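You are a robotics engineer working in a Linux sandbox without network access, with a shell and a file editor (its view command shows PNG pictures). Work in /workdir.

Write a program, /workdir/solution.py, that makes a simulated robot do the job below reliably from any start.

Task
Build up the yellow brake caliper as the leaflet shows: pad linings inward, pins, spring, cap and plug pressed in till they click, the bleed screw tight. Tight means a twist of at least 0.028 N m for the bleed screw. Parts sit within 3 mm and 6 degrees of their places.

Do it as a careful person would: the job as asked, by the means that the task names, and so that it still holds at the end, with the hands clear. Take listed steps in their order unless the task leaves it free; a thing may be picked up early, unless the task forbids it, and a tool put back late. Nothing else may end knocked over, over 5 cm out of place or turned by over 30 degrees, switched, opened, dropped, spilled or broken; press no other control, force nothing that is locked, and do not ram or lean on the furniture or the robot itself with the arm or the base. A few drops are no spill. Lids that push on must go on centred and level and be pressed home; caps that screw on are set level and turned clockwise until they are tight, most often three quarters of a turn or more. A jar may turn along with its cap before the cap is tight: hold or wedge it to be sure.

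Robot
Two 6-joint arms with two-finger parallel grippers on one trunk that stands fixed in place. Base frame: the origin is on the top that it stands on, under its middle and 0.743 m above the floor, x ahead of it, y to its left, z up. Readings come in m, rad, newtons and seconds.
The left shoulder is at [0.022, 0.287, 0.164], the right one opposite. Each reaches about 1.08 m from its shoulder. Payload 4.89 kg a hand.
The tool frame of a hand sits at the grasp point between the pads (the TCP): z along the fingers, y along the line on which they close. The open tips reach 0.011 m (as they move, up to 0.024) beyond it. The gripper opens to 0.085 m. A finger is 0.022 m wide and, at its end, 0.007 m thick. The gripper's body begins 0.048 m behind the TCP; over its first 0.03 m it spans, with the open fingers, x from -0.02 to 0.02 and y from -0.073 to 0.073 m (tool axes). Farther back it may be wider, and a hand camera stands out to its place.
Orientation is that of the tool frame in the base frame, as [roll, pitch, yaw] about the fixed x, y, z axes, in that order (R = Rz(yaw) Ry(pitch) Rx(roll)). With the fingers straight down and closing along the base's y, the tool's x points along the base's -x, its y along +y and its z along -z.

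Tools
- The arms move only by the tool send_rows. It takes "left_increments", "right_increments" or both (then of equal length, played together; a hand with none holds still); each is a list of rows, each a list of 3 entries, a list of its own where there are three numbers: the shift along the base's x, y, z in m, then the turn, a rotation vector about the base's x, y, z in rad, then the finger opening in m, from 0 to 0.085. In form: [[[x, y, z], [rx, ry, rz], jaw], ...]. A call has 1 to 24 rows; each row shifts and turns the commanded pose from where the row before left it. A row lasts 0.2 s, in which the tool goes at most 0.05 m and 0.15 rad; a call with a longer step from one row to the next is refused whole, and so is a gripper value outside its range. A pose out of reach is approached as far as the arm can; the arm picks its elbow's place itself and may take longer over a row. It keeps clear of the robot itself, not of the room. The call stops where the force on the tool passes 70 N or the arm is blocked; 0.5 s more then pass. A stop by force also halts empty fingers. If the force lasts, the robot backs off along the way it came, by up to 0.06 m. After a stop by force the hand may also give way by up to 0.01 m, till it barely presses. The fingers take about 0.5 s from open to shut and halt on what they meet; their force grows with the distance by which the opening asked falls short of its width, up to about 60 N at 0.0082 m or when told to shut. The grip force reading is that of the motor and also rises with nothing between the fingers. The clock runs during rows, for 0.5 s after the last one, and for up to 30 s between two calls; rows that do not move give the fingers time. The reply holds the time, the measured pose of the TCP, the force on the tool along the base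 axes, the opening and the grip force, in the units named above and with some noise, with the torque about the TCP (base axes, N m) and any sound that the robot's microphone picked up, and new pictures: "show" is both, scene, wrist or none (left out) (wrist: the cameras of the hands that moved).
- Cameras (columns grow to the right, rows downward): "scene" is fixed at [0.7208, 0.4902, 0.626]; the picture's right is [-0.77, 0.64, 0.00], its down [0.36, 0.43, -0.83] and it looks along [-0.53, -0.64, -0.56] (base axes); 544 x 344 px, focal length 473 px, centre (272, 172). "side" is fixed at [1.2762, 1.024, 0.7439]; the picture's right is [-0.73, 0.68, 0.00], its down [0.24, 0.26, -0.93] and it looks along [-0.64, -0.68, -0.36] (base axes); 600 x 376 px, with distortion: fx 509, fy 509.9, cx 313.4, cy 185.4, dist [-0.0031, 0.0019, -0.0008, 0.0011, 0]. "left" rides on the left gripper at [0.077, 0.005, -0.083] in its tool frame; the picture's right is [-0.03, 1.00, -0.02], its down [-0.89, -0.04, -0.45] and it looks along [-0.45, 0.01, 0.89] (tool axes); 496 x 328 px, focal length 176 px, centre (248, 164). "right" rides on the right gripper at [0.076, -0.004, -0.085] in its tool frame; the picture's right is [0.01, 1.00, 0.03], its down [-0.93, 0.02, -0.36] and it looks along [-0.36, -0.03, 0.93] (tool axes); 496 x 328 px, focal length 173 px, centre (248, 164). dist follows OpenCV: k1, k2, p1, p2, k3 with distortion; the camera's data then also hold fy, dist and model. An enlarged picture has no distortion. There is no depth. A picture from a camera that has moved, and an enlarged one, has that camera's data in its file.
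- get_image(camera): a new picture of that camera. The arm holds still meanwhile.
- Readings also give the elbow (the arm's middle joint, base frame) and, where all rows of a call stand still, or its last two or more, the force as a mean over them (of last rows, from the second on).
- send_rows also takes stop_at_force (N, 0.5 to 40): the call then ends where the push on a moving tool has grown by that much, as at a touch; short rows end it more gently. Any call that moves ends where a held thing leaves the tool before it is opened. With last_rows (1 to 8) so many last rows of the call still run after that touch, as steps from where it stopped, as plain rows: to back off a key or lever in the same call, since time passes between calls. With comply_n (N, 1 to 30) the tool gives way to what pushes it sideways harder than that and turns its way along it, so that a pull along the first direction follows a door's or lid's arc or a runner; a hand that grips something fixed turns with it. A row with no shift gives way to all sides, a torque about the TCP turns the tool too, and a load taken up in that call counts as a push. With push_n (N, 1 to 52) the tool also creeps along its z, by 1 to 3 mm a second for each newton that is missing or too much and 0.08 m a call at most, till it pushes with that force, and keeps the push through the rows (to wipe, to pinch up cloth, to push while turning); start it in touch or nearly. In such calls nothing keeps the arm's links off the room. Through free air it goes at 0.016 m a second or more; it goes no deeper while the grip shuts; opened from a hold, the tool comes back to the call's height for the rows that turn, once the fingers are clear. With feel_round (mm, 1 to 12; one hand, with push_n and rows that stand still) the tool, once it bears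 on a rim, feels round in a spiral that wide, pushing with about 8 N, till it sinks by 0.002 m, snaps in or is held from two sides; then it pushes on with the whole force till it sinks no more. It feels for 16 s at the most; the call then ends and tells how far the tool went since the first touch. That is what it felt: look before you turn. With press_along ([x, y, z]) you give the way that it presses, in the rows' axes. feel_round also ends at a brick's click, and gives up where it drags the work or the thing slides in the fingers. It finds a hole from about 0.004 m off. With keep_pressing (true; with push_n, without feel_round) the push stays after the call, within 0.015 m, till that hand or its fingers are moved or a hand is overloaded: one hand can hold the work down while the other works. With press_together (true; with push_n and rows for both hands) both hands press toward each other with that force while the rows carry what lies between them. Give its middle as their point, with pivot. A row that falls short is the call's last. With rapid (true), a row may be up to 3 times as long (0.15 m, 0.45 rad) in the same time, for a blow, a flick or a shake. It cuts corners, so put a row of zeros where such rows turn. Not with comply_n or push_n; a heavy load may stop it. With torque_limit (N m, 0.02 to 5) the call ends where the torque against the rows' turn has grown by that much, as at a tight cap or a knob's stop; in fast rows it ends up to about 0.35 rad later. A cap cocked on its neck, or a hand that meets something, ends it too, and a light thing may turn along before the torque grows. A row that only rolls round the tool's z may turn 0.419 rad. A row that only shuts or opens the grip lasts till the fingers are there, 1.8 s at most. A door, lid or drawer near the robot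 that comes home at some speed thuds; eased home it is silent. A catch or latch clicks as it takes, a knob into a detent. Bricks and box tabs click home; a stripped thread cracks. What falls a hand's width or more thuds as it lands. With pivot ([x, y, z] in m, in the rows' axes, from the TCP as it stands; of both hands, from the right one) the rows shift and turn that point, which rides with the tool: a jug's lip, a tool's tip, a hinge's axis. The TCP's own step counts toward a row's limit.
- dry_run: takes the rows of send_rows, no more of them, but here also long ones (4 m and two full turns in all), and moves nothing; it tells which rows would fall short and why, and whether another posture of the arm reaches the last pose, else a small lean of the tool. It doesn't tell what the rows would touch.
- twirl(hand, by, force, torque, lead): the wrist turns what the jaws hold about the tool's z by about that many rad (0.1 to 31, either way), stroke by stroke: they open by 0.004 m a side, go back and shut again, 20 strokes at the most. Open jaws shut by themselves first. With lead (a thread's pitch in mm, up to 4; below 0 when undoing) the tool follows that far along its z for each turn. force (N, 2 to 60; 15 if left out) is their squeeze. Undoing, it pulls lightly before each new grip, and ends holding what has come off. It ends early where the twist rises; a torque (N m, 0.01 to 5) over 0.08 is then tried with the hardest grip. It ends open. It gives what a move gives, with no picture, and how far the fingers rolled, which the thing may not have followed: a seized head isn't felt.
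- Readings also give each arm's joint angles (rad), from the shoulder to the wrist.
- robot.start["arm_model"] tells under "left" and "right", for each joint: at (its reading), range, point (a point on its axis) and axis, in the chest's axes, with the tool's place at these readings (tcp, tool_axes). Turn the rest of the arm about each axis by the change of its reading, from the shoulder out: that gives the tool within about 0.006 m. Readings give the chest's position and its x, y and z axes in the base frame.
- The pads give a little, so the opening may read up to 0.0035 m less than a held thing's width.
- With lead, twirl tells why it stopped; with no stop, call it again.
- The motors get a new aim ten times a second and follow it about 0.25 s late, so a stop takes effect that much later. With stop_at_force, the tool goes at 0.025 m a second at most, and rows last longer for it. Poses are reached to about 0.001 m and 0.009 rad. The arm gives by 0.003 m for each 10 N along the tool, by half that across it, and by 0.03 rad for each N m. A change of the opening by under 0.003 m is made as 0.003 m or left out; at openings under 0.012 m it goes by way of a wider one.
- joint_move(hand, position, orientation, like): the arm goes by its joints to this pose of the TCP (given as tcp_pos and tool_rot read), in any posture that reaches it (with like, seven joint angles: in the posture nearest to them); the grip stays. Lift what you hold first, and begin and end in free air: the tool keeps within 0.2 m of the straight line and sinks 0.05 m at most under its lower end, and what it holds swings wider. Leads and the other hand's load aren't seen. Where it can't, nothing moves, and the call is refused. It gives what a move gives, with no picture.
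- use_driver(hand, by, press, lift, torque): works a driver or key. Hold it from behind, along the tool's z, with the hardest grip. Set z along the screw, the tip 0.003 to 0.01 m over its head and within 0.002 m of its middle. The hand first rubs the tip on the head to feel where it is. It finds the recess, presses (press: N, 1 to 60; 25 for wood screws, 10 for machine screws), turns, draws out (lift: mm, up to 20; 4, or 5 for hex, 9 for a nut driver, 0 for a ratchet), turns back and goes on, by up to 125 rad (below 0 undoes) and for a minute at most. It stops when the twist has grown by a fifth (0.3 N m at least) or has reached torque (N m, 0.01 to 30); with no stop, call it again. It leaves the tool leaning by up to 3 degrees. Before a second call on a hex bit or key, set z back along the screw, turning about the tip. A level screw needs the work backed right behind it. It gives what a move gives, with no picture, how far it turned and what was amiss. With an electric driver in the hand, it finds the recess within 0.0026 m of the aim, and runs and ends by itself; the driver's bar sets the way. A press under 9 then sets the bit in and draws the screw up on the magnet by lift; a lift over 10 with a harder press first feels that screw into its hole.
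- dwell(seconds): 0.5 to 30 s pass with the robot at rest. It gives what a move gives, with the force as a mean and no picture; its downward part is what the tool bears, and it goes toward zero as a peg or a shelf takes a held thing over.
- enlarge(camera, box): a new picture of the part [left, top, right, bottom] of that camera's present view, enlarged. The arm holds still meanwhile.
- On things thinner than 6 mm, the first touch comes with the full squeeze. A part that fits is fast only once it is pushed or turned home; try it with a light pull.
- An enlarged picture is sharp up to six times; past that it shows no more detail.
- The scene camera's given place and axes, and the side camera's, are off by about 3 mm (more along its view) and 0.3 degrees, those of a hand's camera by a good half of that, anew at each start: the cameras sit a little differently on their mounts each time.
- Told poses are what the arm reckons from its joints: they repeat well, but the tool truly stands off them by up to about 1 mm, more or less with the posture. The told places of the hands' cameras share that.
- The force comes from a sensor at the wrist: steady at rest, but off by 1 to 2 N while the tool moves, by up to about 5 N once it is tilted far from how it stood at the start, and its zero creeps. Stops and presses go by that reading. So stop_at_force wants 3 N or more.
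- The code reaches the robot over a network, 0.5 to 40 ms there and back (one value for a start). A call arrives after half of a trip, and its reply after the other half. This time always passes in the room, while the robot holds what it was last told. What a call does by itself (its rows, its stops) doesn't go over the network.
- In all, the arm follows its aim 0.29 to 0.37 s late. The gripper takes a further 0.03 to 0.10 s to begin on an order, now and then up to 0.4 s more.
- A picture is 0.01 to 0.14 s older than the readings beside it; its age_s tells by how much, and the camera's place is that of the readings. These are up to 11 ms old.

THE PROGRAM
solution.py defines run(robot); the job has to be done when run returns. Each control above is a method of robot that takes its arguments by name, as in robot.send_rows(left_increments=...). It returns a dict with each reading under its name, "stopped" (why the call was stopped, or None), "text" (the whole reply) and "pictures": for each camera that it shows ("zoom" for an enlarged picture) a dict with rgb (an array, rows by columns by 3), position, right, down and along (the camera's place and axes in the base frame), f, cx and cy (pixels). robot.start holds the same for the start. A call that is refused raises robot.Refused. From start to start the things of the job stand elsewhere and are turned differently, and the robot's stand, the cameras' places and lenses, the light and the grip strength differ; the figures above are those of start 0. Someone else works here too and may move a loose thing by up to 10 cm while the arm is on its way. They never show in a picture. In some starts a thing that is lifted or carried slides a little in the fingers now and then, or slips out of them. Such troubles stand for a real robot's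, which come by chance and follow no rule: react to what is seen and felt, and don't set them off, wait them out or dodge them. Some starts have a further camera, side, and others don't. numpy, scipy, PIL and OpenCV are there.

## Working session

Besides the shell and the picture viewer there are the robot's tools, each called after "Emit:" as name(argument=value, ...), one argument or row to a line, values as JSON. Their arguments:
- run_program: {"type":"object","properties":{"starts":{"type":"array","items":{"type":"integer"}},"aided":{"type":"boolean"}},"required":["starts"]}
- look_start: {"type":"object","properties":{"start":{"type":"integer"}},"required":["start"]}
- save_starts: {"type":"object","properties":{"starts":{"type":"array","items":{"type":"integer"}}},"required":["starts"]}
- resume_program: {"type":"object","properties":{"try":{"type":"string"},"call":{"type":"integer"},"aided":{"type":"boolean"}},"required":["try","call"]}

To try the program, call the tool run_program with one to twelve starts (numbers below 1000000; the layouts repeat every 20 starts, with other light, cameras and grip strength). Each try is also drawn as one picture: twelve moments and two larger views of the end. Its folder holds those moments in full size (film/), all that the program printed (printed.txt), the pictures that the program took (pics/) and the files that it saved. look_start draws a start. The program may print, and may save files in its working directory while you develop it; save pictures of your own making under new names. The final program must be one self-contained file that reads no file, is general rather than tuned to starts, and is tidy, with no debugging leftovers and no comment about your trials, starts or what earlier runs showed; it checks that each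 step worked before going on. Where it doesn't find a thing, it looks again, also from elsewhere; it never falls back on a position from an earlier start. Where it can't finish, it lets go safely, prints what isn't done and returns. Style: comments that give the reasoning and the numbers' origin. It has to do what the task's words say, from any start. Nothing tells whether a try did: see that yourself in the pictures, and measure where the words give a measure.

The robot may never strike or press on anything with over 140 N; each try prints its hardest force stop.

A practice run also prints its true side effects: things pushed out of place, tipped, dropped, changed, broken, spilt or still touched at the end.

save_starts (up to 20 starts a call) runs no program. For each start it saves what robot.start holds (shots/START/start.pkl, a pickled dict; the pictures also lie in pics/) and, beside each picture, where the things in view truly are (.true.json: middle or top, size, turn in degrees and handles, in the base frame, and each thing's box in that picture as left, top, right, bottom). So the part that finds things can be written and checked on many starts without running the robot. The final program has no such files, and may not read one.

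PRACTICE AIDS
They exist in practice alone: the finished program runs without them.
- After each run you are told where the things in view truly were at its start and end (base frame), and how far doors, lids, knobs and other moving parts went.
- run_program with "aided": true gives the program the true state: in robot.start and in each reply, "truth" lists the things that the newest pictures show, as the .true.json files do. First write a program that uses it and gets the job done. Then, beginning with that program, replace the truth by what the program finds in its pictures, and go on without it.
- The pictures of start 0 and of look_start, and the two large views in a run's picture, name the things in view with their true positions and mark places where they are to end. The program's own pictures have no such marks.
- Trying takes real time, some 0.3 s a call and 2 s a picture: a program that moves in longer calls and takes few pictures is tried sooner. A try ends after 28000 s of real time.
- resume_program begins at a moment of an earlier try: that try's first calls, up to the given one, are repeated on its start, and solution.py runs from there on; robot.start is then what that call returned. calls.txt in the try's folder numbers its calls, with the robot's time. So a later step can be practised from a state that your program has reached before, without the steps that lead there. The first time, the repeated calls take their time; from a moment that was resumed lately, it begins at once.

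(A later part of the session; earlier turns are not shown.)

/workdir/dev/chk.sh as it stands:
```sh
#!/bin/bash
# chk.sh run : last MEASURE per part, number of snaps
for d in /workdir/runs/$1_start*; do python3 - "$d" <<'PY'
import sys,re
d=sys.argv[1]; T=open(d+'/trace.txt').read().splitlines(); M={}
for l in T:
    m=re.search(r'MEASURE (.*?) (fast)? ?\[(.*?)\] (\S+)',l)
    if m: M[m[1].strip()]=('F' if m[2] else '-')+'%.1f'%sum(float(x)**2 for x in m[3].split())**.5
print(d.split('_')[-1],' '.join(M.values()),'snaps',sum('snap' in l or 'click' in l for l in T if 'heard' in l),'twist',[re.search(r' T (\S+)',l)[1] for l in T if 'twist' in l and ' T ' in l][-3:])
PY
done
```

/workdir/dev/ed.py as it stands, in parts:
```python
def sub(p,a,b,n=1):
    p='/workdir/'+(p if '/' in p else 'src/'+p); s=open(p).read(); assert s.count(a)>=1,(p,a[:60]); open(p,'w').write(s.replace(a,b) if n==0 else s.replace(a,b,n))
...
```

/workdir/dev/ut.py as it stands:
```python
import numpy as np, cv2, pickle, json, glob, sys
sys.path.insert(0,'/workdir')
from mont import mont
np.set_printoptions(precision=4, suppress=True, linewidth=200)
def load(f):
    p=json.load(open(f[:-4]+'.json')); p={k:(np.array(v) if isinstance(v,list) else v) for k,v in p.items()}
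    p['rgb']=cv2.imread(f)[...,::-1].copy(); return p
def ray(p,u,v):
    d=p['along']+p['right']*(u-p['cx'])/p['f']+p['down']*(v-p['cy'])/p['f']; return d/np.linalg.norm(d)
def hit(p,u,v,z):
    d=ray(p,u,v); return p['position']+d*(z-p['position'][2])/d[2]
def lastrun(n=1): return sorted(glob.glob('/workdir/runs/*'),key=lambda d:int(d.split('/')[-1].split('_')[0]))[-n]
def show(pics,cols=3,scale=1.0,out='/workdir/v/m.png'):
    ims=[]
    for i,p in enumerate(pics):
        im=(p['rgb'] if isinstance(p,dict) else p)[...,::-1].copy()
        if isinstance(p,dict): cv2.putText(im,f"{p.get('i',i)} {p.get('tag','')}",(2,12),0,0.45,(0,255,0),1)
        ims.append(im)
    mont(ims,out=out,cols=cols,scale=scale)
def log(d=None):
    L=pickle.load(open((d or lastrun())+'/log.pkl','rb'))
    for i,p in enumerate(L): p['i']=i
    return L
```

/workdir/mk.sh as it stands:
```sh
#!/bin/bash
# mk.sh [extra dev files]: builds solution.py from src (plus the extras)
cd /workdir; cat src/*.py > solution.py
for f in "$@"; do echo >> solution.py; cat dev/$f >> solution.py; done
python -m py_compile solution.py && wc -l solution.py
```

```bash
cd /workdir && dev/chk.sh 049; grep -n "first pin" runs/049_start207/trace.txt | head -40; n=$(grep -n "held thing left" runs/049_start207/trace.txt | head -1 | cut -d: -f1); sed -n "$((n-22)),$((n+25))p" runs/049_start207/trace.txt | cut -c1-220
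```

```text
start200 -0.5 -1.1 F0.5 F0.2 F0.1 F0.2 F0.1 F0.6 snaps 5 twist ['0.14', '0.13', '0.13']
start201 -0.7 -0.3 F0.4 F0.4 F0.1 F0.0 F0.2 F0.3 snaps 5 twist ['0.16', '0.16', '0.16']
start202 -0.7 -0.4 F0.3 F0.4 F0.1 F0.2 F0.1 F0.6 snaps 5 twist ['0.19', '0.19', '0.19']
start203 -0.3 -0.3 F0.5 F0.6 F0.1 F0.2 F0.2 F0.7 snaps 5 twist ['0.16', '0.13', '0.13']
start204 -1.1 -1.2 F0.5 F0.5 F0.1 F0.1 F0.1 F0.5 snaps 5 twist ['0.17', '0.16', '0.17']
start205 -0.7 -0.9 F0.5 F0.7 F0.1 F0.0 F0.2 F0.6 snaps 5 twist ['0.18', '0.17', '0.18']
start206 -0.8 -0.8 F1.8 F1.2 F0.2 F0.3 F0.3 F0.4 snaps 5 twist ['0.18', '0.18', '0.18']
start207 -0.8 -0.4 snaps 0 twist []
start208 -0.7 -1.0 F0.3 F0.8 F0.1 F0.1 F0.2 F0.4 snaps 5 twist ['0.12', '0.1', '0.11']
start209 -0.5 -0.4 F0.6 F0.2 F0.1 F0.1 F0.1 F0.5 snaps 5 twist ['0.16', '0.15', '0.15']
start210 -0.7 -0.7 F0.1 F0.4 F0.1 F0.2 F0.2 F0.7 snaps 5 twist ['0.12', '0.12', '0.1']
start211 -0.9 -0.9 F0.2 F0.4 F0.1 F0.0 F0.1 F0.5 snaps 5 twist ['0.15', '0.15', '0.15']
185: 117.0 PLAN first pin left   lean 0 cost 0.00 short 0.000 [[0.38, 0.36, 0.04, 1.0], [0.66, 0.53, 0.11, 1.37]]
199: 136.7 PRINT first pin: stopped in row 9 (left hand): the held thing left the tool; the commanded pose is now the measured one
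746: 408.7 PRINT first pin: neither hand has room to take it
1146: 626.7 PLAN first pin left   lean 2 cost 0.12 short 0.000 [[-0.07, 0.25, 0.02, 2.21], [0.66, 0.53, 0.11, 1.37]]
1151: 632.5 PRINT first pin: it is no longer where it was seen
1849: 958.2 PLAN first pin left   lean 2 cost 0.40 short 0.000 [[0.11, 0.33, 0.02, -0.75], [0.66, 0.53, 0.11, 1.37]]
1858: 972.6 PRINT first pin: it is no longer where it was seen
2382:1194.8 PRINT first pin: neither hand has room to take it
3058:1534.2 PRINT first pin: it was not found
3059:1534.2 PRINT Stopped: the first pin could not be put in. Not fitted: first pin, second pin, spring, bleed screw, inlet plug, dust cap
 117.0  fit#108 match_among CAP [265.2, 249.0, 25.5] [-0.0, 0.0, 165.2] s1.016 d[0.4, 0.8, -0.0] m1.00 n91 ['le52']
 117.0  fit#109 match_among CAP [265.2, 249.1, 25.5] [0.0, 0.0, -134.7] s1.016 d[0.4, -0.7, -0.0] m1.00 n91 ['le52']
 117.0  fit#110 match_among CAP [265.3, 249.0, 25.5] [-0.0, -0.0, 75.4] s1.016 d[0.4, -0.7, -0.0] m1.00 n91 ['le52']
 117.0  fit#111 match_among CAP [260.8, 255.5, 17.8] [90.0, -0.0, -150.0] s1.016 d[-0.5, -0.4, -0.0] m0.28 n118 ['le52']
 117.0  fit#112 match_among CAP [259.7, 243.3, 17.8] [90.0, 0.0, -44.2] s1.016 d[-0.2, -0.0, -0.0] m0.32 n91 ['le52']
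 117.0  fit#113 match_among CAP [261.3, 242.1, 17.8] [90.0, -0.0, -30.6] s1.016 d[-0.0, -0.1, -0.0] m0.31 n91 ['le52']
 117.0  fit#114 match_among CAP [269.6, 253.3, 17.8] [90.0, -0.0, 134.9] s1.016 d[-0.4, -0.1, -0.0] m0.26 n119 ['le52']
 117.0  fit#115 match_among CAP [264.9, 248.7, 11.3] [180.0, -0.0, 30.3] s1.016 d[0.1, 0.5, -0.0] m0.90 n114 ['le52']
 117.0  fit#116 match_among CAP [264.9, 248.7, 11.3] [-180.0, 0.0, -135.7] s1.016 d[0.1, 0.5, -0.0] m0.90 n115 ['le52']
 117.0  fit#117 match_among CAP [264.9, 248.7, 11.3] [180.0, 0.0, -164.9] s1.016 d[0.1, 0.5, -0.0] m0.90 n115 ['le52']
 117.0  fit#118 match_among CAP [264.9, 248.7, 11.3] [180.0, 0.0, 120.3] s1.016 d[0.1, 0.5, -0.0] m0.94 n114 ['le52']
 117.0 PLAN first pin left   lean 0 cost 0.00 short 0.000 [[0.38, 0.36, 0.04, 1.0], [0.66, 0.53, 0.11, 1.37]]
 117.0  way left [ 0.44  0.31  0.18 -0.34] [0.38 0.36 0.09 1.  ] room [1. 1.] top 0.17 n 12
 125.5 take travel l 12  [344.7, 162.2, 90.9] F [0.0, 0.5, 0.4] gap 18.8 0.0 
 125.5  fit#119 match_among PIN [335.3, 155.3, 24.2] [-0.0, 0.0, -144.6] s1.016 d[-0.2, -0.3, -0.0] m0.53 n223 ['le53']
 125.5  fit#120 match_among PIN [335.3, 155.3, 24.2] [-0.0, 0.0, -144.6] s1.016 d[-0.2, -0.3, -0.0] m0.53 n223 ['le53']
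 126.7 take settle l 2  [344.7, 162.2, 65.5] F [-0.1, 0.4, -0.1] gap 18.8 0.1 
 128.3 attempt take l 1 {'stop_at_force': 7.0} [345.0, 162.1, 40.1] F [-0.2, 0.9, 0.2] gap 18.8 0.0 
 129.4 shut_on grip l 1  [345.0, 162.1, 40.2] F [-0.2, 0.8, 0.3] gap 9.2 59.7 
 130.2 shut_on grip l 1  [345.0, 162.1, 40.2] F [-0.1, 0.7, 0.4] gap 9.2 59.5 
 131.8 carry_in lift l 5  [345.3, 161.9, 75.4] F [-0.6, 0.7, -0.5] gap 9.2 59.3 
 131.8  way left [0.38 0.36 0.08 1.  ] [0.51 0.53 0.14 1.21] room [1.   0.99] top 0.14 n 13
 134.2 carry_in travel l 13  [536.3, 50.2, 132.8] F [0.4, -0.4, 0.1] gap 0.0 62.1 {'stopped': 'stopped in row 9 (left hand): the held thing left the tool; the commanded pose is now the measured one', 'heard': 'thud'}
 135.2 let_go grip l 1  [536.2, 50.0, 132.8] F [0.2, -0.0, 0.0] gap 18.8 0.0 
 136.7 put_away let_go l 4  [536.2, 50.1, 182.7] F [0.1, 0.0, -0.6] gap 18.8 0.2 
 136.7 PRINT first pin: stopped in row 9 (left hand): the held thing left the tool; the commanded pose is now the measured one
 136.7  way left [0.44 0.59 0.18 1.14] [0.45 0.58 0.18 1.24] room [1. 1.] top 0.18 n 2
 138.1 go_over travel l 2  [525.3, 44.4, 182.6] F [-0.1, 0.4, 0.5] gap 18.8 0.0 
 138.1  fit#121 match_among PIN [796.7, -78.9, -2.5] [0.0, 1.6, 58.8] s1.016 d[-1.6, 0.6, -0.0] m0.54 n133 ['le55']
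 138.1  fit#122 match_among PIN [852.9, -1.5, -2.5] [0.0, 1.6, -120.2] s1.016 d[-1.7, 0.3, -0.0] m0.31 n133 ['le55']
 138.1  fit#123 match_among PIN [816.5, -88.7, -2.4] [-0.0, 1.6, -19.2] s1.016 d[-0.1, 0.8, -0.0] m0.23 n128 ['le55']
 138.1  fit#124 match_among PIN [853.2, -1.9, -2.4] [-0.0, 1.6, -126.8] s1.016 d[-0.2, 1.9, -0.0] m0.30 n133 ['le55']
 138.1  fit#125 match_among PIN [742.8, -54.0, -2.4] [-0.0, 1.6, -18.6] s1.016 d[-0.4, 0.5, -0.0] m0.20 n128 ['le56']
 138.1  fit#126 match_among PIN [735.5, -61.6, -2.4] [-0.0, 1.6, -6.0] s1.016 d[2.3, 0.0, 0.0] m0.33 n130 ['le56']
 138.1  fit#127 match_among PIN [732.9, -64.5, -2.4] [0.0, 1.6, -9.0] s1.016 d[-0.8, -2.2, -0.0] m0.38 n129 ['le56']
 138.1  fit#128 match_among PIN [745.3, -53.8, -2.4] [0.0, 1.6, -23.8] s1.016 d[0.7, -0.7, 0.0] m0.19 n131 ['le56']
 138.1  fit#129 match_among PIN [421.2, -58.3, 79.6] [-0.0, 1.6, 132.1] s1.016 d[-0.6, 0.7, 0.0] m0.28 n117 ['le57']
 138.1  fit#130 match_among PIN [420.4, -59.5, 79.6] [0.0, 1.6, 139.3] s1.016 d[0.2, -1.0, 0.0] m0.25 n96 ['le57']
 138.1  fit#131 match_among PIN [445.4, -38.5, 79.6] [-0.0, 1.6, -133.3] s1.016 d[0.2, 0.3, -0.0] m0.21 n85 ['le57']
 138.1  fit#132 match_among PIN [446.4, -39.6, 79.6] [-0.0, 1.6, -138.5] s1.016 d[0.7, -0.3, -0.0] m0.26 n85 ['le57']
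 138.1  way left [0.45 0.58 0.18 1.24] [0.36 0.84 0.18 1.14] room [1. 1.] top 0.18 n 10
 144.4 go_over travel l 10  [797.0, 1.5, 183.1] F [-0.4, 0.5, 0.4] gap 18.8 0.1 
 144.4  fit#133 <lambda> PIN [799.7, -79.1, -13.3] [0.0, -13.5, 58.7] s1.016 d[0.2, -0.7, 0.1] m0.01 n358 ['le58', 'le59']
 144.4  fit#134 <lambda> PIN [793.4, -78.0, -8.4] [0.7, -14.1, 55.6] s1.016 d[0.2, -0.2, 0.1] m0.01 n368 ['le58', 'le59']
 144.4  fit#135 <lambda> PIN [786.5, -76.3, -3.6] [-0.5, -13.1, 61.2] s1.016 d[-0.4, 0.7, -0.0] m0.01 n374 ['le58', 'le59']
 144.4  fit#136 <lambda> PIN [799.2, -79.2, -4.3] [-0.1, 1.2, 56.8] s1.016 d[0.2, -0.0, 0.0] m0.01 n352 ['le58', 'le59']
 144.4  fit#137 <lambda> PIN [792.3, -79.0, 0.6] [0.0, 1.8, 59.7] s1.016 d[-0.4, -0.4, -0.0] m0.01 n338 ['le58', 'le59']
 144.4  fit#138 <lambda> PIN [785.1, -78.0, 5.3] [0.0, 1.6, 59.8] s1.016 d[-1.3, -0.1, -0.2] m0.01 n348 ['le58', 'le59']
```

View /workdir/runs/049_start207/film.png

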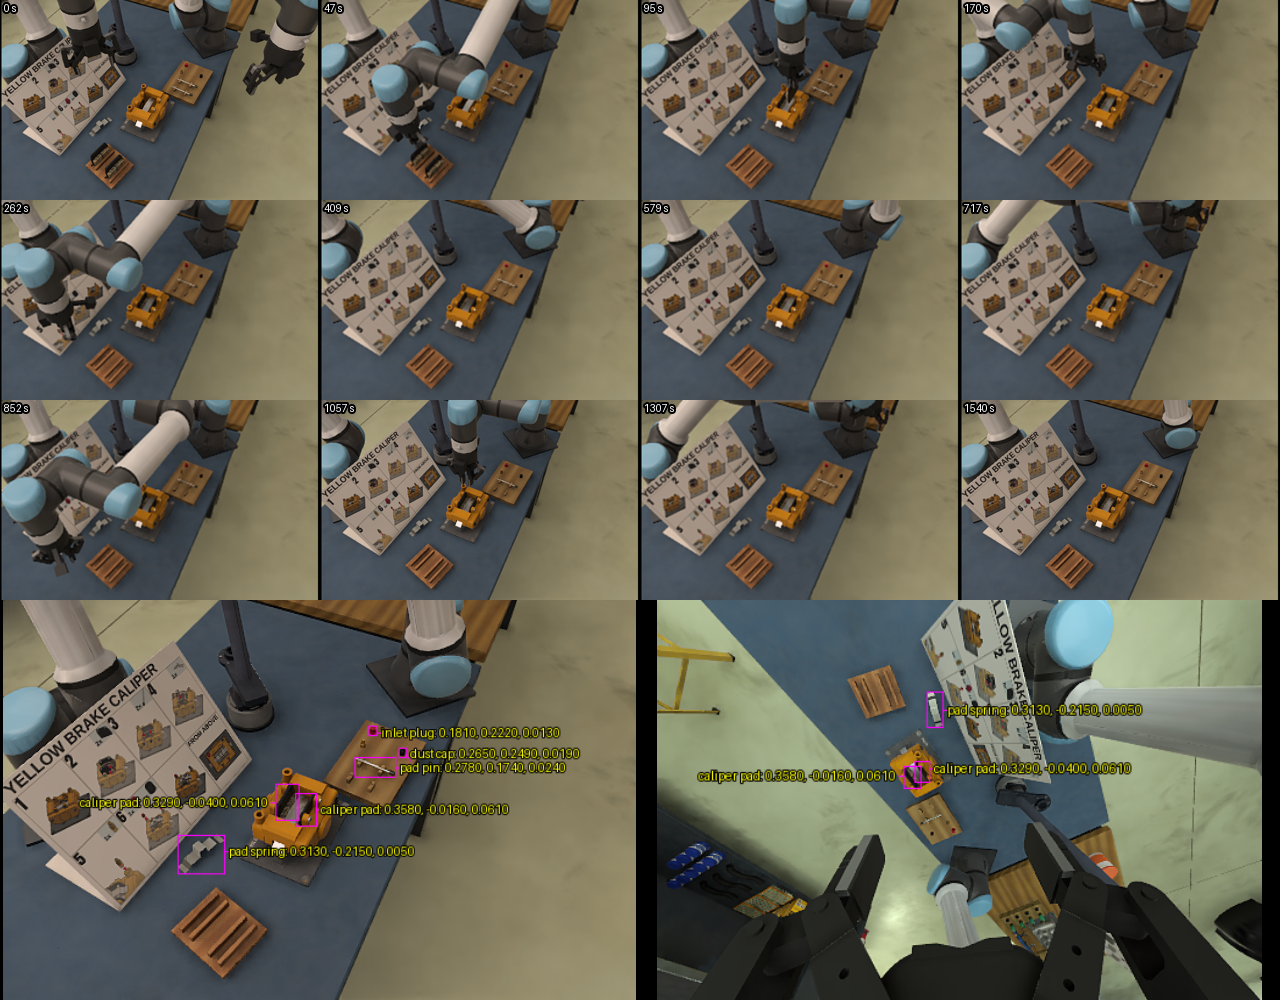

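```bash
cd /workdir && cat src/h_room.py src/i_bench.py src/d_arm.py
```

```text
# ---------------------------------------------------------------------------------------------
# Getting about: room for the arms, and ways through it
# ---------------------------------------------------------------------------------------------

ROOM_WANTED = 0.02       # round the arms, and round the fingers while they travel
ROOM_AT_WORK = 1.5 * MM  # round the fingers at a part or a seat


class Room:
    """The free space between things, the bench top, the mast and the other arm's balls."""

    def __init__(self, things, bench, balls):
        self.tree = cKDTree(np.vstack([9 * Z] + [thing.pose.out(points) for thing in things
                                                 for points in (thing.shape.skin, thing.shape.corners)]))
        self.bench, self.balls = bench, np.vstack([MAST, balls])

    def gaps(self, balls):
        to_things = self.tree.query(balls[:, :3], distance_upper_bound=0.12)[0]
        return np.minimum(np.minimum(to_things, balls[:, 2] - self.bench) - balls[:, 3],
                          gaps_between(balls, self.balls))

    def around(self, posture, jaw, at_fingers=ROOM_WANTED):
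        """1 if the arm has all the room wanted, 0 if it touches."""
        if not posture.reached:
            return -9.0
        balls = hand_balls(round(jaw, 3))
        wanted = np.interp(balls[:, 2], [-0.09, -0.02], [ROOM_WANTED, at_fingers])
        shoulder, upper_arm, *rest = posture.arm
        hand = posture.carried(balls)
        hand_gaps = np.minimum(self.gaps(hand), gaps_between(hand, np.vstack([shoulder, upper_arm])))
        return min(1.0, (hand_gaps / wanted).min(), self.gaps(np.vstack([upper_arm, *rest])).min() / ROOM_WANTED)

    def for_jaws(self, tool, wide, shut):
        """The same for the pads as they shut, by their exact shape."""
        near = self.tree.data[[0] + self.tree.query_ball_point(tool.p, 0.04)]
        return min(1.0, jaws_sweep(wide, shut).clearance(tool.into(near)) / ROOM_AT_WORK)

    def along(self, hand, path, jaw, load):
        """The room at each pose of a path: for the arm, and for its load (balls in the tool frame)."""
        postures = [Posture(hand, pose) for pose in path]
        return np.array([(self.around(posture, jaw),
                          self.gaps(posture.carried(load)).min(initial=ROOM_WANTED) / ROOM_WANTED)
                         for posture in postures])

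    def way(self, hand, start, goal, jaw, load, reaches):
        """The poses on the way from one to another that has the most room for the least detour: up,
        across and down, if need be by a bow out to the front. Only close to an end that is tight
        itself may it be tight. Returns None if there is no such way that the arm also reaches."""
        at_ends = self.along(hand, [start, goal], jaw, load)
        # Clear within 0.1 m of the ends; an arm that stands too near to something may take longer.
        leeway = np.array([[0.3 if at_ends[0, 0] < -0.2 else 0.1, 0.1], [0.1, 0.1]])
        best_worth, best = -math.inf, None
        for bow, rise in sorted(itertools.product((0, 0.08, 0.2), (0, 0.04, 0.1, 0.16, 0.24, 0.32, 0.42)), key=sum):
            if at_ends[1, 0] < -0.2 or best_worth > at_ends.min(0).mean() + 1 - bow - rise:
                break
            level = min(start.p[2], goal.p[2]) + rise
            first, last = (pose.shifted(max(0, level - pose.p[2]) * Z) for pose in (start, goal))
            corners = [first, first.shifted(bow * X), last.shifted(bow * X), last]
            across = [pose for a, b in zip(corners, corners[1:]) for pose in swung(hand, a, b)] or [last]
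            up, down = swung(hand, start, first), swung(hand, last, goal)
            path = up + across + down
            room = self.along(hand, path, jaw, load)
            apart = np.array([[norm((pose.p - end.p)[:2]) + 0.05 * norm(pose.R - end.R) for end in (start, goal)]
                              for pose in path])
            needed = (at_ends - 0.2 + apart[..., None] / leeway).min(1).clip(None, 0.2)
            worth = room.min(0).mean() + room[len(up):len(up + across)].min() - bow - rise
            if worth > best_worth and np.all(room > needed) and reaches(hand, path):
                best_worth, best = worth, path + [goal]
        return best


def swung(hand, start, goal):
    """Tool poses, about a row apart, between two. Swing and roll change evenly, so the wrist turns
    the way round that its joint allows."""
    first, last = bearings(hand, start), bearings(hand, goal)
    leans = [turn_between(np.eye(3), held_out(hand, *at).R.T @ pose.R) for at, pose in ((first, start), (last, goal))]
    swing, _, _, roll = last - first
    count = math.ceil(max(1.2 * norm(goal.p - start.p) / ROW_SHIFT,
                          (abs(swing - roll) + norm(leans[1] - leans[0])) / ROW_TURN) - 1e-3)
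    return [held_out(hand, *(first + t * (last - first))) @ Pose(ZERO, turn((1 - t) * leans[0] + t * leans[1]))
            for t in np.linspace(0, 1, count + 1)[1:]]


def parked(hand, swing):
    """An arm folded up high, over all that stands on the bench and over the other arm's wrist."""
    return held_out(hand, swing, 0.27, 0.6, -1.5)


class Bench:
    """What stands where, and the arms' moves among it."""

    def __init__(self, rig):
        self.rig = rig
        self.things = []
        self.height, self.size = 0.0, 1.0  # of the bench top, and of the job's things
        self.busy = HANDS[1]               # the hand that was last at work

    def others(self, *but):
        """The things whose places are known and that no hand holds."""
        return [thing for thing in self.things if thing.pose and not thing.hand and thing not in but]

    def balls(self, hand, tool, first_limb=0):
        posture = Posture(hand, tool)
        return np.vstack([*posture.arm[first_limb:], posture.carried(hand_balls(WIDE_OPEN))])

    def room(self, hand, but=None, alone=False):
        """The room for an arm. With alone, only the shoulder of the other one counts. The leaflet's
        ends are seen from afar, to some 25 mm, so it counts as that much longer."""
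        other, things = (OTHER[hand], self.rig.tool(OTHER[hand])), self.others(but)
        things += [Body(LEAFLET, thing.pose @ Pose(x * X)) for thing in things if thing.shape is LEAFLET
                   for x in (-0.025, 0.025)]
        return Room(things, self.height, Posture(*other).arm[0] if alone else self.balls(*other))

    def route(self, hand, goal):
        """The poses that take a hand, with what it holds, through free air to a goal, or None."""
        loads = [thing.pose.out(thing.shape.skin[::12]) for thing in self.things if thing.hand == hand]
        load = np.insert(np.vstack([np.zeros((0, 3))] + loads), 3, 4 * MM, axis=1)
        return self.room(hand).way(hand, self.rig.tool(hand), goal, self.rig.jaws[hand], load, self.rig.reaches)

    def travel(self, hand, goal, route=None):
        """Takes a hand to a goal. If there is no way, it folds this arm up first, then the other."""
        route = route or self.route(hand, goal)
        for folding in (hand, OTHER[hand]):
            if not route:
                self.fold(folding)
                route = self.route(hand, goal)
        if not route:
            raise OutOfReach(f"the {hand} arm has no free way to {goal.p.round(3)}")
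        stopped = self.rig.move(hand, *route)
        if stopped:
            raise Trouble(stopped)

    def swings(self, hand):
        """The swings that an arm can get to: the foot of its upper arm sweeps round some 70 mm over
        the bench and cannot pass a taller thing."""
        room, now = self.room(hand, alone=True), Posture(hand, self.rig.tool(hand)).swing

        def gap(swing):
            return room.gaps(Posture(hand, parked(hand, swing)).arm[1]).min()

        least = min(2 * MM, gap(now) - MM)
        return [now] + [swing for step in (-0.1, 0.1) for swing in itertools.takewhile(
            lambda swing: abs(swing) < 2 and gap(swing) > least, itertools.count(now + step, step))]

    def parking(self, hand):
        """Returns a function that tells, for poses of this hand, how much room the other arm can
        leave them (1 is plenty) and where it best waits for that, swinging as little as may be."""
        idle, own = OTHER[hand], self.swings(hand)
        room, swings = self.room(idle, alone=True), self.swings(idle)
        stands = [(pose, self.balls(idle, pose, 1),
                   room.around(Posture(idle, pose), WIDE_OPEN) / 3 - abs(swing - swings[0]) / 10)
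                  for swing in swings for pose in [parked(idle, swing)]]

        def best_for(poses):
            needed = np.vstack([self.balls(hand, pose) for pose in poses])
            rated = [(min(1, gaps_between(balls, needed).min() / (3 * ROOM_WANTED)), worth, pose)
                     for pose, balls, worth in stands]
            left, _, pose = max(rated, key=lambda entry: entry[0] + entry[1])
            gets_there = all(min(own) - 0.1 < Posture(hand, pose).swing < max(own) + 0.1 for pose in poses)
            return (min(1, 3 * left) if gets_there else -1), pose

        return best_for

    def fold(self, hand):
        """Takes a hand up and to its own side, as far as there is a way."""
        tool = self.rig.tool(hand)
        swing = bearings(hand, tool)[0]
        for pose in [parked(hand, min(swing, most)) for most in (0.3, 0.7, swing)] + [tool.shifted(0.15 * Z)]:
            route = self.route(hand, pose)
            if route:
                self.rig.move(hand, *route)
                return

    def make_way(self, hand, poses):
        """Takes the other arm out of the way of these poses, after this one if it bars the way."""
        idle, pose = OTHER[hand], self.parking(hand)(poses)[1]
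        if norm(self.rig.tool(idle).p - pose.p) > 0.01:
            route = self.route(idle, pose)
            if not route:
                self.fold(hand)
            self.travel(idle, pose, route)
        self.busy = hand

    def viewpoints(self, hand, place, aside=0.0):
        """Poses with room to spare from which the hand's camera looks down on a place of the bench,
        past the fingers, in the order of their roll."""
        room, found = self.room(hand, alone=True), []
        for yaw in np.arange(8) * 45 * DEG:
            axes = pointing_down(yaw)
            poses = [Pose(place * (1, 1, 0) + (self.height + height) * Z + axes @ (-0.035, aside, 0), axes)
                     for height in (0.19, 0.26, 0.34)]
            found += [pose for pose in poses
                      if min(room.around(Posture(hand, pose), jaw) for jaw in (0, WIDE_OPEN)) > 0.6][:1]
        return sorted(found, key=lambda pose: Posture(hand, pose).roll)

    def go_over(self, place):
        """Takes a hand to where its camera looks down on a place of the bench, if one can get there."""
        def effort(choice):
            hand, pose = choice
            _, reach, height, roll = bearings(hand, pose)
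            # Close to its shoulder an arm stands in its own view.
            return ((hand != self.busy) + 10 * height + 20 * max(0, 0.33 - reach) +
                    0.3 * abs(roll - Posture(hand, self.rig.tool(hand)).roll))

        parking = functools.cache(self.parking)
        choices = sorted(((hand, pose) for hand in HANDS for pose in self.viewpoints(hand, place)), key=effort)
        roomy = ((hand, pose) for hand, pose in choices if parking(hand)([pose])[0] > 0.5)
        for hand, pose in itertools.islice(roomy, 4):
            with contextlib.suppress(OutOfReach):
                self.make_way(hand, [pose, pose.shifted(-0.1 * Z)])
                self.travel(hand, pose)
                break

    def look_at(self, place, span):
        """A close-up of a place of the bench and so much round it, from a hand over it."""
        self.go_over(place)
        square = place + box((-span, 0, span), (-span, 0, span), (0.02,))
        return self.rig.close_ups([self.busy], square, 0)


# ---------------------------------------------------------------------------------------------
# The arms as strings of balls. Lengths are from the robot's arm model, girths from pictures with
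# some 15 mm added; the left arm is the mirror image of the right one.
# ---------------------------------------------------------------------------------------------

SHOULDER = np.array([0.06, -0.42, 0.164])
FOOT_HALF = 0.1  # of the square plate under it
UPPER_ARM, FOREARM, WRIST_SIDE, WRIST_LINK, TOOL_LENGTH = 0.425, 0.392, 0.134, 0.1, 0.242
MIRROR = {"right": np.array([1, 1, 1]), "left": np.array([1, -1, 1])}
# Swing, lift, elbow and roll, each a little short of its stop.
LOWEST, HIGHEST = np.array([-2.9, -1.6, 0.15, -2.98]), np.array([2.9, 1.9, 2.77, 2.98])


def on_a_foot(points):
    """Which points lie over the plate of either arm."""
    return np.any([np.abs(points - SHOULDER * side)[..., :2].max(-1) < FOOT_HALF for side in MIRROR.values()], 0)


def string(start, end, radius):
    """Balls (x, y, z, radius) that overlap along a line."""
    count = 2 + int(norm(np.subtract(end, start)) / (0.6 * radius))
    return np.column_stack([np.linspace(start, end, count), np.full(count, radius)])


# The mast between the arms, as the robot's own guard has it: foot, leaning pole and head.
MAST = np.vstack([string(0.02 * Z, 0.04 * Z, 0.05), string(0.08 * Z, (-0.17, 0, 0.8), 0.039),
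                  [(-0.12, 0, 0.85, 0.11)]])


@functools.lru_cache(maxsize=None)
def hand_balls(gap):
    """In the tool frame: the camera with its bracket and the gripper's body, then the fingers."""
    half, tip = gap / MM / 2, finger_reach(gap) / MM
    body = [(85, 0, -97, 28), (55, 0, -120, 20), (-20, 0, -115, 20), (0, 0, -100, 38)]
    finger = [(0, 30, -75, 28), (0, 46 + half / 5, -55, 20), (0, half + 22, tip - 60, 18),
              (0, half + 12, tip - 40, 14), (0, half + 7, tip - 25, 10)]
    finger += [(x * side, half + y, tip - z, radius) for side in (-1, 1)
               for x, y, z, radius in ((4, 7, 12, 7), (6, 3.3, 4, 3.5))]
    return MM * np.array(body + finger + [(x, -y, z, radius) for x, y, z, radius in finger])


class Posture:
    """How an arm stands, elbow up, with its tool at a pose. reached is False where it cannot."""

    def __init__(self, hand, tool):
        self.hand, self.tool = hand, tool
        mirror = MIRROR[hand]
        across, along = tool.R[:, 0] * mirror, tool.R[:, 2] * mirror
        wrist = tool.p * mirror - TOOL_LENGTH * along - SHOULDER
        spread = math.hypot(wrist[0], wrist[1])
        self.swing = math.atan2(wrist[1], wrist[0]) - math.asin(min(1, WRIST_SIDE / (spread + 1e-9)))
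        ahead = np.array([math.cos(self.swing), math.sin(self.swing), 0])
        aside = np.array([-ahead[1], ahead[0], 0])
        link = unit(np.cross(along, aside))
        self.roll = math.atan2(np.cross(across, link) @ along, -link @ across)
        far = wrist - WRIST_LINK * link - WRIST_SIDE * aside
        bend = (far @ far - UPPER_ARM ** 2 - FOREARM ** 2) / (2 * UPPER_ARM * FOREARM)
        self.bend = bend = math.acos(min(1, max(-1, bend)))
        lift = math.atan2(far @ ahead, far[2]) - math.atan2(
            FOREARM * math.sin(bend), UPPER_ARM + FOREARM * math.cos(bend))
        angles = np.array([self.swing, lift, bend, self.roll])
        self.reached = (spread > WRIST_SIDE + 0.02 and abs(along @ aside) < 0.95
                        and bool(np.all((angles > LOWEST) & (angles < HIGHEST))))
        up = math.sin(lift) * ahead + math.cos(lift) * Z
        self.limbs = [[(-0.13 * Z, ZERO, 0.07), (-0.124 * Z, -0.124 * Z, 0.097)],
                      [(0.138 * aside - 0.017 * up, 0.138 * aside + 0.43 * up, 0.075)],
                      [(UPPER_ARM * up + 0.02 * aside, far, 0.056), (far, far + WRIST_SIDE * aside, 0.05)],
                      [(wrist - 0.115 * link, wrist, 0.05), (wrist - 0.015 * along, wrist + 0.11 * along, 0.045)]]

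    def arm(self):
        """Four groups of balls: foot and shoulder, upper arm, forearm, wrist."""
        return [(np.vstack([string(*limb) for limb in group]) + (*SHOULDER, 0)) * (*MIRROR[self.hand], 1)
                for group in self.limbs]

    def carried(self, balls):
        """Balls given in the tool frame, in the base frame."""
        return np.column_stack([self.tool.out(balls[:, :3]), balls[:, 3]])


def held_out(hand, swing, reach, height, roll):
    """The pose of a tool that points down, from its arm's swing and roll and its reach and height."""
    p = SHOULDER * (1, 1, 0) + turn(swing * Z) @ (reach, WRIST_SIDE, height)
    return Pose(p * MIRROR[hand], pointing_down((swing + math.pi - roll) * MIRROR[hand][1]))


def bearings(hand, tool):
    """The inverse of held_out; a tool that leans is taken as if it were set upright."""
    x, y, _ = tool.p * MIRROR[hand] - SHOULDER
    reach = math.sqrt(max(x * x + y * y - WRIST_SIDE ** 2, 1e-4))
    swing = math.atan2(y, x) - math.atan2(WRIST_SIDE, reach)
    yaw = math.atan2(tool.R[1, 0] + tool.R[0, 1], tool.R[0, 0] - tool.R[1, 1])
    roll = Posture(hand, tool).roll
    return np.array([swing, reach, tool.p[2], roll + wrap(swing + math.pi - yaw * MIRROR[hand][1] - roll)])


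def gaps_between(balls, others):
    """For each ball, the free distance to the nearest of the others."""
    return (cdist(balls[:, :3], others[:, :3]) - others[:, 3]).min(1) - balls[:, 3]
```

```bash
cd /workdir && cat dev/lib.py; cat dev/debug.py
```

```text
from ut import *
import os
src=''.join(open(f'/workdir/src/{f}').read() for f in sorted(os.listdir('/workdir/src')) if f.endswith('.py'))
exec(compile(src,'/tmp/all.py','exec')); open('/tmp/all.py','w').write(src)
A=np.array
def around(s):
    L=pickle.load(open(f'/workdir/data/around{s}.pkl','rb'))
    st=pickle.load(open(f'/workdir/shots/{s}/start.pkl','rb'))
    for c,p in st['pictures'].items(): L.append({**p,'cam':c,'tag':'start','read':st})
    cams={p['cam']:Camera(p['cam'],p) for p in L if p['tag']=='full'}
    S=[]
    for p in L:
        c=p['cam']; r=p['read']
        sh=Shot(cams[c],p,r)
        sh.tag=p['tag']; sh.read=r; S.append(sh)
    T={}
    for p in L:
        for t in p.get('truth') or []: T[(t['name'],tuple(t['centre']))]=t
    for f in glob.glob(f'/workdir/shots/{s}/pics/*.true.json'):
        for t in json.load(open(f))['things']: T[(t['name'],tuple(t['centre']))]=t
    return S,list(T.values())
def crop(sh,pt,half,out=400,bodies=(),txt=''):
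    c=sh.project(A(pt,float)); r=half*sh.f/sh.pose.into(pt)[2]; k=out/2/r
    M=A([[k,0,out/2-k*c[0]],[0,k,out/2-k*c[1]]])
    im=cv2.warpAffine(sh.rgb,M,(out,out),flags=cv2.INTER_CUBIC).clip(0,255).astype(np.uint8)
    for b in bodies:
        for u,v in outline(b,sh,bodies,3/k)[1]*k+M[:,2]:
            if 0<=u<out-1 and 0<=v<out-1: im[int(round(v)),int(round(u))]=(0,255,0)
    cv2.putText(im,txt,(2,out-6),0,0.45,(255,0,255),1)
    return im
def best(S,pt,n=3,b=30):
    pt=A(pt,float); o=sorted([s for s in S if s.inside(s.project(pt),b)],key=lambda s:-s.f/norm(s.pose.p-pt)); R={}
    for s in o: R.setdefault(s.camera.name,s)
    return list(R.values())[:n]
class Log:
    def __init__(s,d):
        if not d.startswith('/'): d=sorted(glob.glob(f'/workdir/runs/*{d}'))[-1]
        s.d=d; s.S,s.F=pickle.load(open(d+'/log.pkl','rb')); s.cams={}
    def pic(s,n):
        p=dict(s.S[n]); p['rgb']=cv2.imread(s.d+'/'+p['rgb']) if isinstance(p['rgb'],str) else cv2.imdecode(p['rgb'],1); return p
    def shot(s,n,pose=None):
        p=s.pic(n); sh=Shot(Camera(p['cam'],p),p,p['read']); sh.n=n
        if pose is None:
            near=[(abs(m-n),m,c) for f in s.F for m,c in zip(f['shots'],f['cams']) if s.S[m]['cam']==p['cam']]
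            if near:
                _,m,c=min(near[::-1],key=lambda x:x[0]); q=s.S[m]
                sh.told=sh.told@(Pose(q['position'],np.column_stack([q['right'],q['down'],q['along']])).inverse()@Pose(*c))
        else: sh.told=Pose(*pose)
        return sh
    def fit(s,k):
        f=s.F[k]; G=globals()
        return Body(G[f['shape']],Pose(*f['pose']),f['hand']),[s.shot(n,c) for n,c in zip(f['shots'],f['cams'])],[Body(G[n],Pose(*p),h) for n,p,h in f['others'] if n]
    def view(s,k,out=400,half=None,ov=True):
        b,shots,o=s.fit(k); R=[]
        for sh in shots:
            pt=b.pose_in(sh).out(b.shape.middle); h=half or b.shape.radius*1.3+0.006
            im=crop(sh,pt,h,out,(),f'#{k} {sh.camera.name}{sh.n} m{s.F[k]["match"]:.2f}')
            c=sh.project(pt); kk=out/2/(h*sh.f/sh.pose.into(pt)[2])
            for u,v in (outline(b,sh,o,5/kk)[1]-c)*kk+out/2:
                if ov and 1<=u<out-1 and 1<=v<out-1: im[int(round(v)),int(round(u))]=(0,255,0)
            R.append(im)
        return R
class FakeRig:
    def __init__(s,read): s.readings=read; s.jaws={h:0.02 for h in HANDS}
    def tool(s,h): return tool_pose(s.readings,h)
def bench_at(L,k):
    """Bench as it stood at fit k"""
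    b,shots,o=L.fit(k); B=Bench(FakeRig(L.S[L.F[k]['shots'][0]]['read'])); B.things=o
    cal=[t for t in o+[b] if t.shape is CALIPER][0]; B.height,B.size=cal.pose.p[2],cal.pose.s
    return B,cal,b
def job_at(L,k):
    """a Job without a robot, as things stood at fit k"""
    B,cal,b=bench_at(L,k); R=type('R',(),{})
    global Rig; real=Rig; fake=B.rig; fake.first_shots=[]; Rig=lambda r:fake; J=Job(None); Rig=real
    J.bench.height,J.bench.size=B.height,B.size
    for t in B.things:
        u=next((u for u in J.bench.things[::-1] if u.shape is t.shape and not u.pose),None)
        if u: u.pose=t.pose
    J.survey.wide_shots=[L.shot(n) for n in range(9) if L.S[n]['cam']!='side' and L.S[n]['f']<600]
    J.survey.calibrated=set(HANDS)
    part=next((p for p in J.parts if p.shape is b.shape and not p.pose),None)
    return J,part,b
# ---- development only: records pictures, calls and fits ----
import pickle, time, traceback
_LOG=open('trace.txt','w'); _SHOTS=[]; _FITS=[]; _T0=time.time(); _RIG=[]
def say(*a):
    print('%6.1f'%(_RIG[0].readings['clock'] if _RIG else 0),*a,file=_LOG,flush=True)
def _pp(p): return f"{(p.p*1000).round(1).tolist()} {(Rotation.from_matrix(p.R).as_euler('xyz')/DEG).round(1).tolist()} s{p.s:.3f}"
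_NAMES={id(v):k for k,v in list(globals().items()) if isinstance(v,Shape)}
_si=Shot.__init__
def _shot_init(self,camera,picture,readings):
    _si(self,camera,picture,readings)
    if _RIG and any(picture is p for p in _RIG[0].pictures.values()): return
    self.n=len(_SHOTS); q=dict(picture); q['rgb']=f'shot{self.n}.png'; cv2.imwrite(q['rgb'],np.asarray(picture['rgb'],np.uint8))
    _SHOTS.append(dict(q,cam=camera.name,read={k:v for k,v in readings.items() if k not in('pictures','text','truth','arm_model')}))
Shot.__init__=_shot_init
_ri=Rig.__init__
def _rig_init(self,robot):
    _ri(self,robot); _RIG.append(self)
Rig.__init__=_rig_init
_fit=fit
def fit(body,shots,doubts,reaches,others=(),calibrate=False,hinge=None):
    before=body.pose; m=_fit(body,shots,doubts,reaches,others,calibrate,hinge)
    name=_NAMES.get(id(body.shape),'?'); caller=traceback.extract_stack(limit=2)[0].name
    _FITS.append(dict(shape=name,pose=(body.pose.p,body.pose.R,body.pose.s),before=(before.p,before.R,before.s),hand=body.hand,shots=[s.n for s in shots],cams=[(s.pose.p,s.pose.R) for s in shots],match=m,caller=caller,
        others=[(_NAMES.get(id(o.shape)),(o.pose.p,o.pose.R,o.pose.s),o.hand) for o in others if o is not body]))
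    say(f' fit#{len(_FITS)-1} {caller} {name} {_pp(body.pose)} d{((body.pose.p-before.p)*1000).round(1).tolist()} m{m:.2f} n{body.points}',[s.camera.name[:2]+str(s.n) for s in shots])
    return m
_call=Rig.call; _N=[0,None]
def _rig_call(self,control,**a):
    r=_call(self,control,**a); l=self.readings; _N[0]+=1
    h=a.get('hand') or next((k.split('_')[0] for k in a if k.endswith('increments')),_N[-1] or 'left'); _N[1:]=[h]
    st=[f.name for f in traceback.extract_stack(limit=7)[:-1] if f.name not in('move','shift','stay')][-2:]
    say(*st,h[0],len(a.get(h+'_increments',[])),{k:v for k,v in a.items() if not k.endswith('increments') and k!='hand'} or '',(np.array(l[h+'_tcp_pos'])*1000).round(1).tolist(),'F',self.force(h).round(1).tolist(),'gap',round(self.gap(h)*1000,1),l[h+'_gripper_force'],*(['T',l[h+'_torque'][2],'j',l[h+'_joint angles'][-1]] if 'tighten' in st else []),
        {k:v for k,v in l.items() if not k.startswith(('left_','right_','chest','stopped in')) and v and 'joints allow' not in k and k not in('clock','text','pictures','truth','arm_model','stops so far')} or '')
    return r
Rig.call=_rig_call
_way=Room.way
def _room_way(self,hand,start,goal,jaw,load,reaches):
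    r=_way(self,hand,start,goal,jaw,load,reaches); say(' way',hand,bearings(hand,start).round(2),bearings(hand,goal).round(2),r and 'room %s top %.2f n %d'%(self.along(hand,r,jaw,load).min(0).round(2),max(p.p[2] for p in r),len(r))); return r
Room.way=_room_way
class _Spy:
    def __init__(s,r): s._r=r
    def __getattr__(s,k): return getattr(s._r,k)
    def dry_run(s,**a):
        r=s._r.dry_run(**a); b=[v for k,v in r.items() if 'fall short' in k]
        if b: say(' DRY',b[0][:400])
        return r
_cp=Job.choose_plan
def _choose_plan(self,part,begun):
    p=_cp(self,part,begun); say('PLAN',part.name,p.hand,'begun'*bool(begun),'REST'*bool(p.rest),'lean %.0f cost %.2f short %.3f'%(part.pose.lean/DEG,p.grip.cost,p.grip.short),[bearings(p.hand,t).round(2).tolist() for t in p.tools[:2]]); return p
Job.choose_plan=_choose_plan
_me=Job.measure
def _measure(self,part,hand):
    r=_me(self,part,hand); say('MEASURE',part.name,'fast'*bool(part.fast),((self.caliper.pose.into(part.pose.p)-part.seat.p)/MM).round(1),round(part.pose.lean/DEG,1)); return r
Job.measure=_measure
_print=print
def print(*a,**k):
    _print(*a,**k)
    if not k: say('PRINT',*a)
_run=run
def run(robot):
    try: _run(_Spy(robot))
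    except Exception: 
        say(traceback.format_exc()); print(traceback.format_exc()[-600:])
    pickle.dump((_SHOTS,_FITS),open('log.pkl','wb'))
    import resource; print('real %.0f s, cpu %.0f, %d pictures, %d MB'%(time.time()-_T0,time.process_time(),len(_SHOTS),resource.getrusage(0).ru_maxrss/1024))
```

```bash
cd /workdir/dev && python - <<'E'
from ed import *
sub('h_room.py','''        best_worth, best = -math.inf, None
        for bow, rise in sorted(itertools.product((0, 0.08, 0.2), (0, 0.04, 0.1, 0.16, 0.24, 0.32, 0.42)), key=sum):
            if at_ends[1, 0] < -0.2 or best_worth > at_ends.min(0).mean() + 1 - bow - rise:
''','''        # A bow may lead out over the bench's edge, so it counts for more with something in the hand.
        detours = sorted((rise + bow * (3 if len(load) else 1), bow, rise)
                         for bow in (0, 0.08, 0.2) for rise in (0, 0.04, 0.1, 0.16, 0.24, 0.32, 0.42))
        best_worth, best = -math.inf, None
        for detour, bow, rise in detours:
            if at_ends[1, 0] < -0.2 or best_worth > at_ends.min(0).mean() + 1 - detour:
''')
sub('h_room.py','.min() - bow - rise\n','.min() - detour\n')
E
cd .. && ./mk.sh debug.py && python dev/lint.py; awk 'length>120' src/*.py; for d in runs/049_start*; do grep -B1 "carry_in travel" $d/trace.txt | grep " way " | sed 's/.*room//' | tr '\n' ';' | sed 's/  */ /g'; echo; done
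```

```text
2384 solution.py
undefined []
unused [] []
 [1. 1.] top 0.21 n 26; [1. 0.95] top 0.21 n 9; [1. 0.99] top 0.14 n 9; [1. 1.] top 0.14 n 7; [1. 1.] top 0.17 n 11; [1. 1.] top 0.17 n 17; [1. 1.] top 0.18 n 16; [1. 1.] top 0.18 n 9;
 [1. 0.99] top 0.22 n 10; [1. 1.] top 0.22 n 26; [1. 0.99] top 0.18 n 14; [1. 0.99] top 0.14 n 9; [1. 1.] top 0.17 n 13; [1. 1.] top 0.17 n 14; [1. 1.] top 0.18 n 18; [1. 1.] top 0.18 n 9;
 [1. 1.] top 0.22 n 12; [1. 1.] top 0.21 n 21; [1. 1.] top 0.14 n 12; [1. 1.] top 0.14 n 8; [1. 1.] top 0.17 n 9; [1. 1.] top 0.17 n 8; [1. 1.] top 0.18 n 16; [1. 1.] top 0.18 n 9;
 [1. 1.] top 0.23 n 11; [1. 1.] top 0.22 n 30; [1. 0.84] top 0.32 n 23; [ 0.78 -0.8 ] top 0.32 n 23; [1. 1.] top 0.17 n 13; [1. 1.] top 0.17 n 16; [1. 1.] top 0.17 n 15; [1. 1.] top 0.19 n 10;
 [1. 1.] top 0.22 n 26; [1. 1.] top 0.21 n 10; [1. 1.] top 0.14 n 16; [1. 1.] top 0.14 n 12; [1. 1.] top 0.17 n 12; [1. 1.] top 0.17 n 17; [1. 1.] top 0.18 n 18; [1. 1.] top 0.18 n 10;
 [1. 1.] top 0.22 n 12; [1. 0.92] top 0.22 n 25; [1. 0.99] top 0.14 n 15; [1. 0.99] top 0.14 n 9; [1. 1.] top 0.17 n 13; [1. 1.] top 0.17 n 15; [1. 1.] top 0.17 n 20; [1. 1.] top 0.18 n 10;
 [1. 1.] top 0.22 n 28; [1. 1.] top 0.22 n 11; [ 0.5 -0.65] top 0.32 n 30; [1. 0.98] top 0.14 n 12; [1. 1.] top 0.17 n 18; [1. 1.] top 0.17 n 18; [1. 1.] top 0.17 n 14; [1. 1.] top 0.18 n 9;
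 [1. 1.] top 0.22 n 13; [1. 1.] top 0.21 n 24; [1. 0.99] top 0.14 n 13;
 [1. 0.98] top 0.22 n 10; [1. 1.] top 0.22 n 19; [1. 0.98] top 0.18 n 13; [1. 0.98] top 0.15 n 8; [1. 0.98] top 0.15 n 15; [1. 1.] top 0.18 n 13; [1. 1.] top 0.18 n 16; [1. 1.] top 0.18 n 20; [1. 1.] top 0.19 n 9;
 [1. 1.] top 0.23 n 26; [0.85 1. ] top 0.22 n 10; [0.97 0.99] top 0.18 n 16; [1. 0.99] top 0.15 n 10; [1. 1.] top 0.18 n 12; [1. 1.] top 0.18 n 13; [1. 1.] top 0.18 n 21; [1. 1.] top 0.19 n 11;
 [0.69 0.99] top 0.21 n 10; [0.71 0.89] top 0.21 n 20; [1. 1.] top 0.14 n 13; [1. 1.] top 0.14 n 7; [ 0.75 -0.33] top 0.17 n 13; [1. 1.] top 0.17 n 17; [1. 1.] top 0.18 n 15; [1. 1.] top 0.18 n 9;
 [1. 1.] top 0.21 n 12; [1. 0.98] top 0.21 n 26; [1. 0.96] top 0.14 n 11; [1. 1.] top 0.14 n 9; [1. 1.] top 0.23 n 18; [1. 1.] top 0.17 n 14; [1. 0.99] top 0.17 n 19; [1. 1.] top 0.18 n 10;
```

```bash
cd /workdir && sed "s/^_ONLY=.*/_ONLY=('back pad',); _DROP=('back pad',)/" dev/drop.py > dev/drop1.py && ./mk.sh debug.py drop1.py
```

```text
2408 solution.py
```

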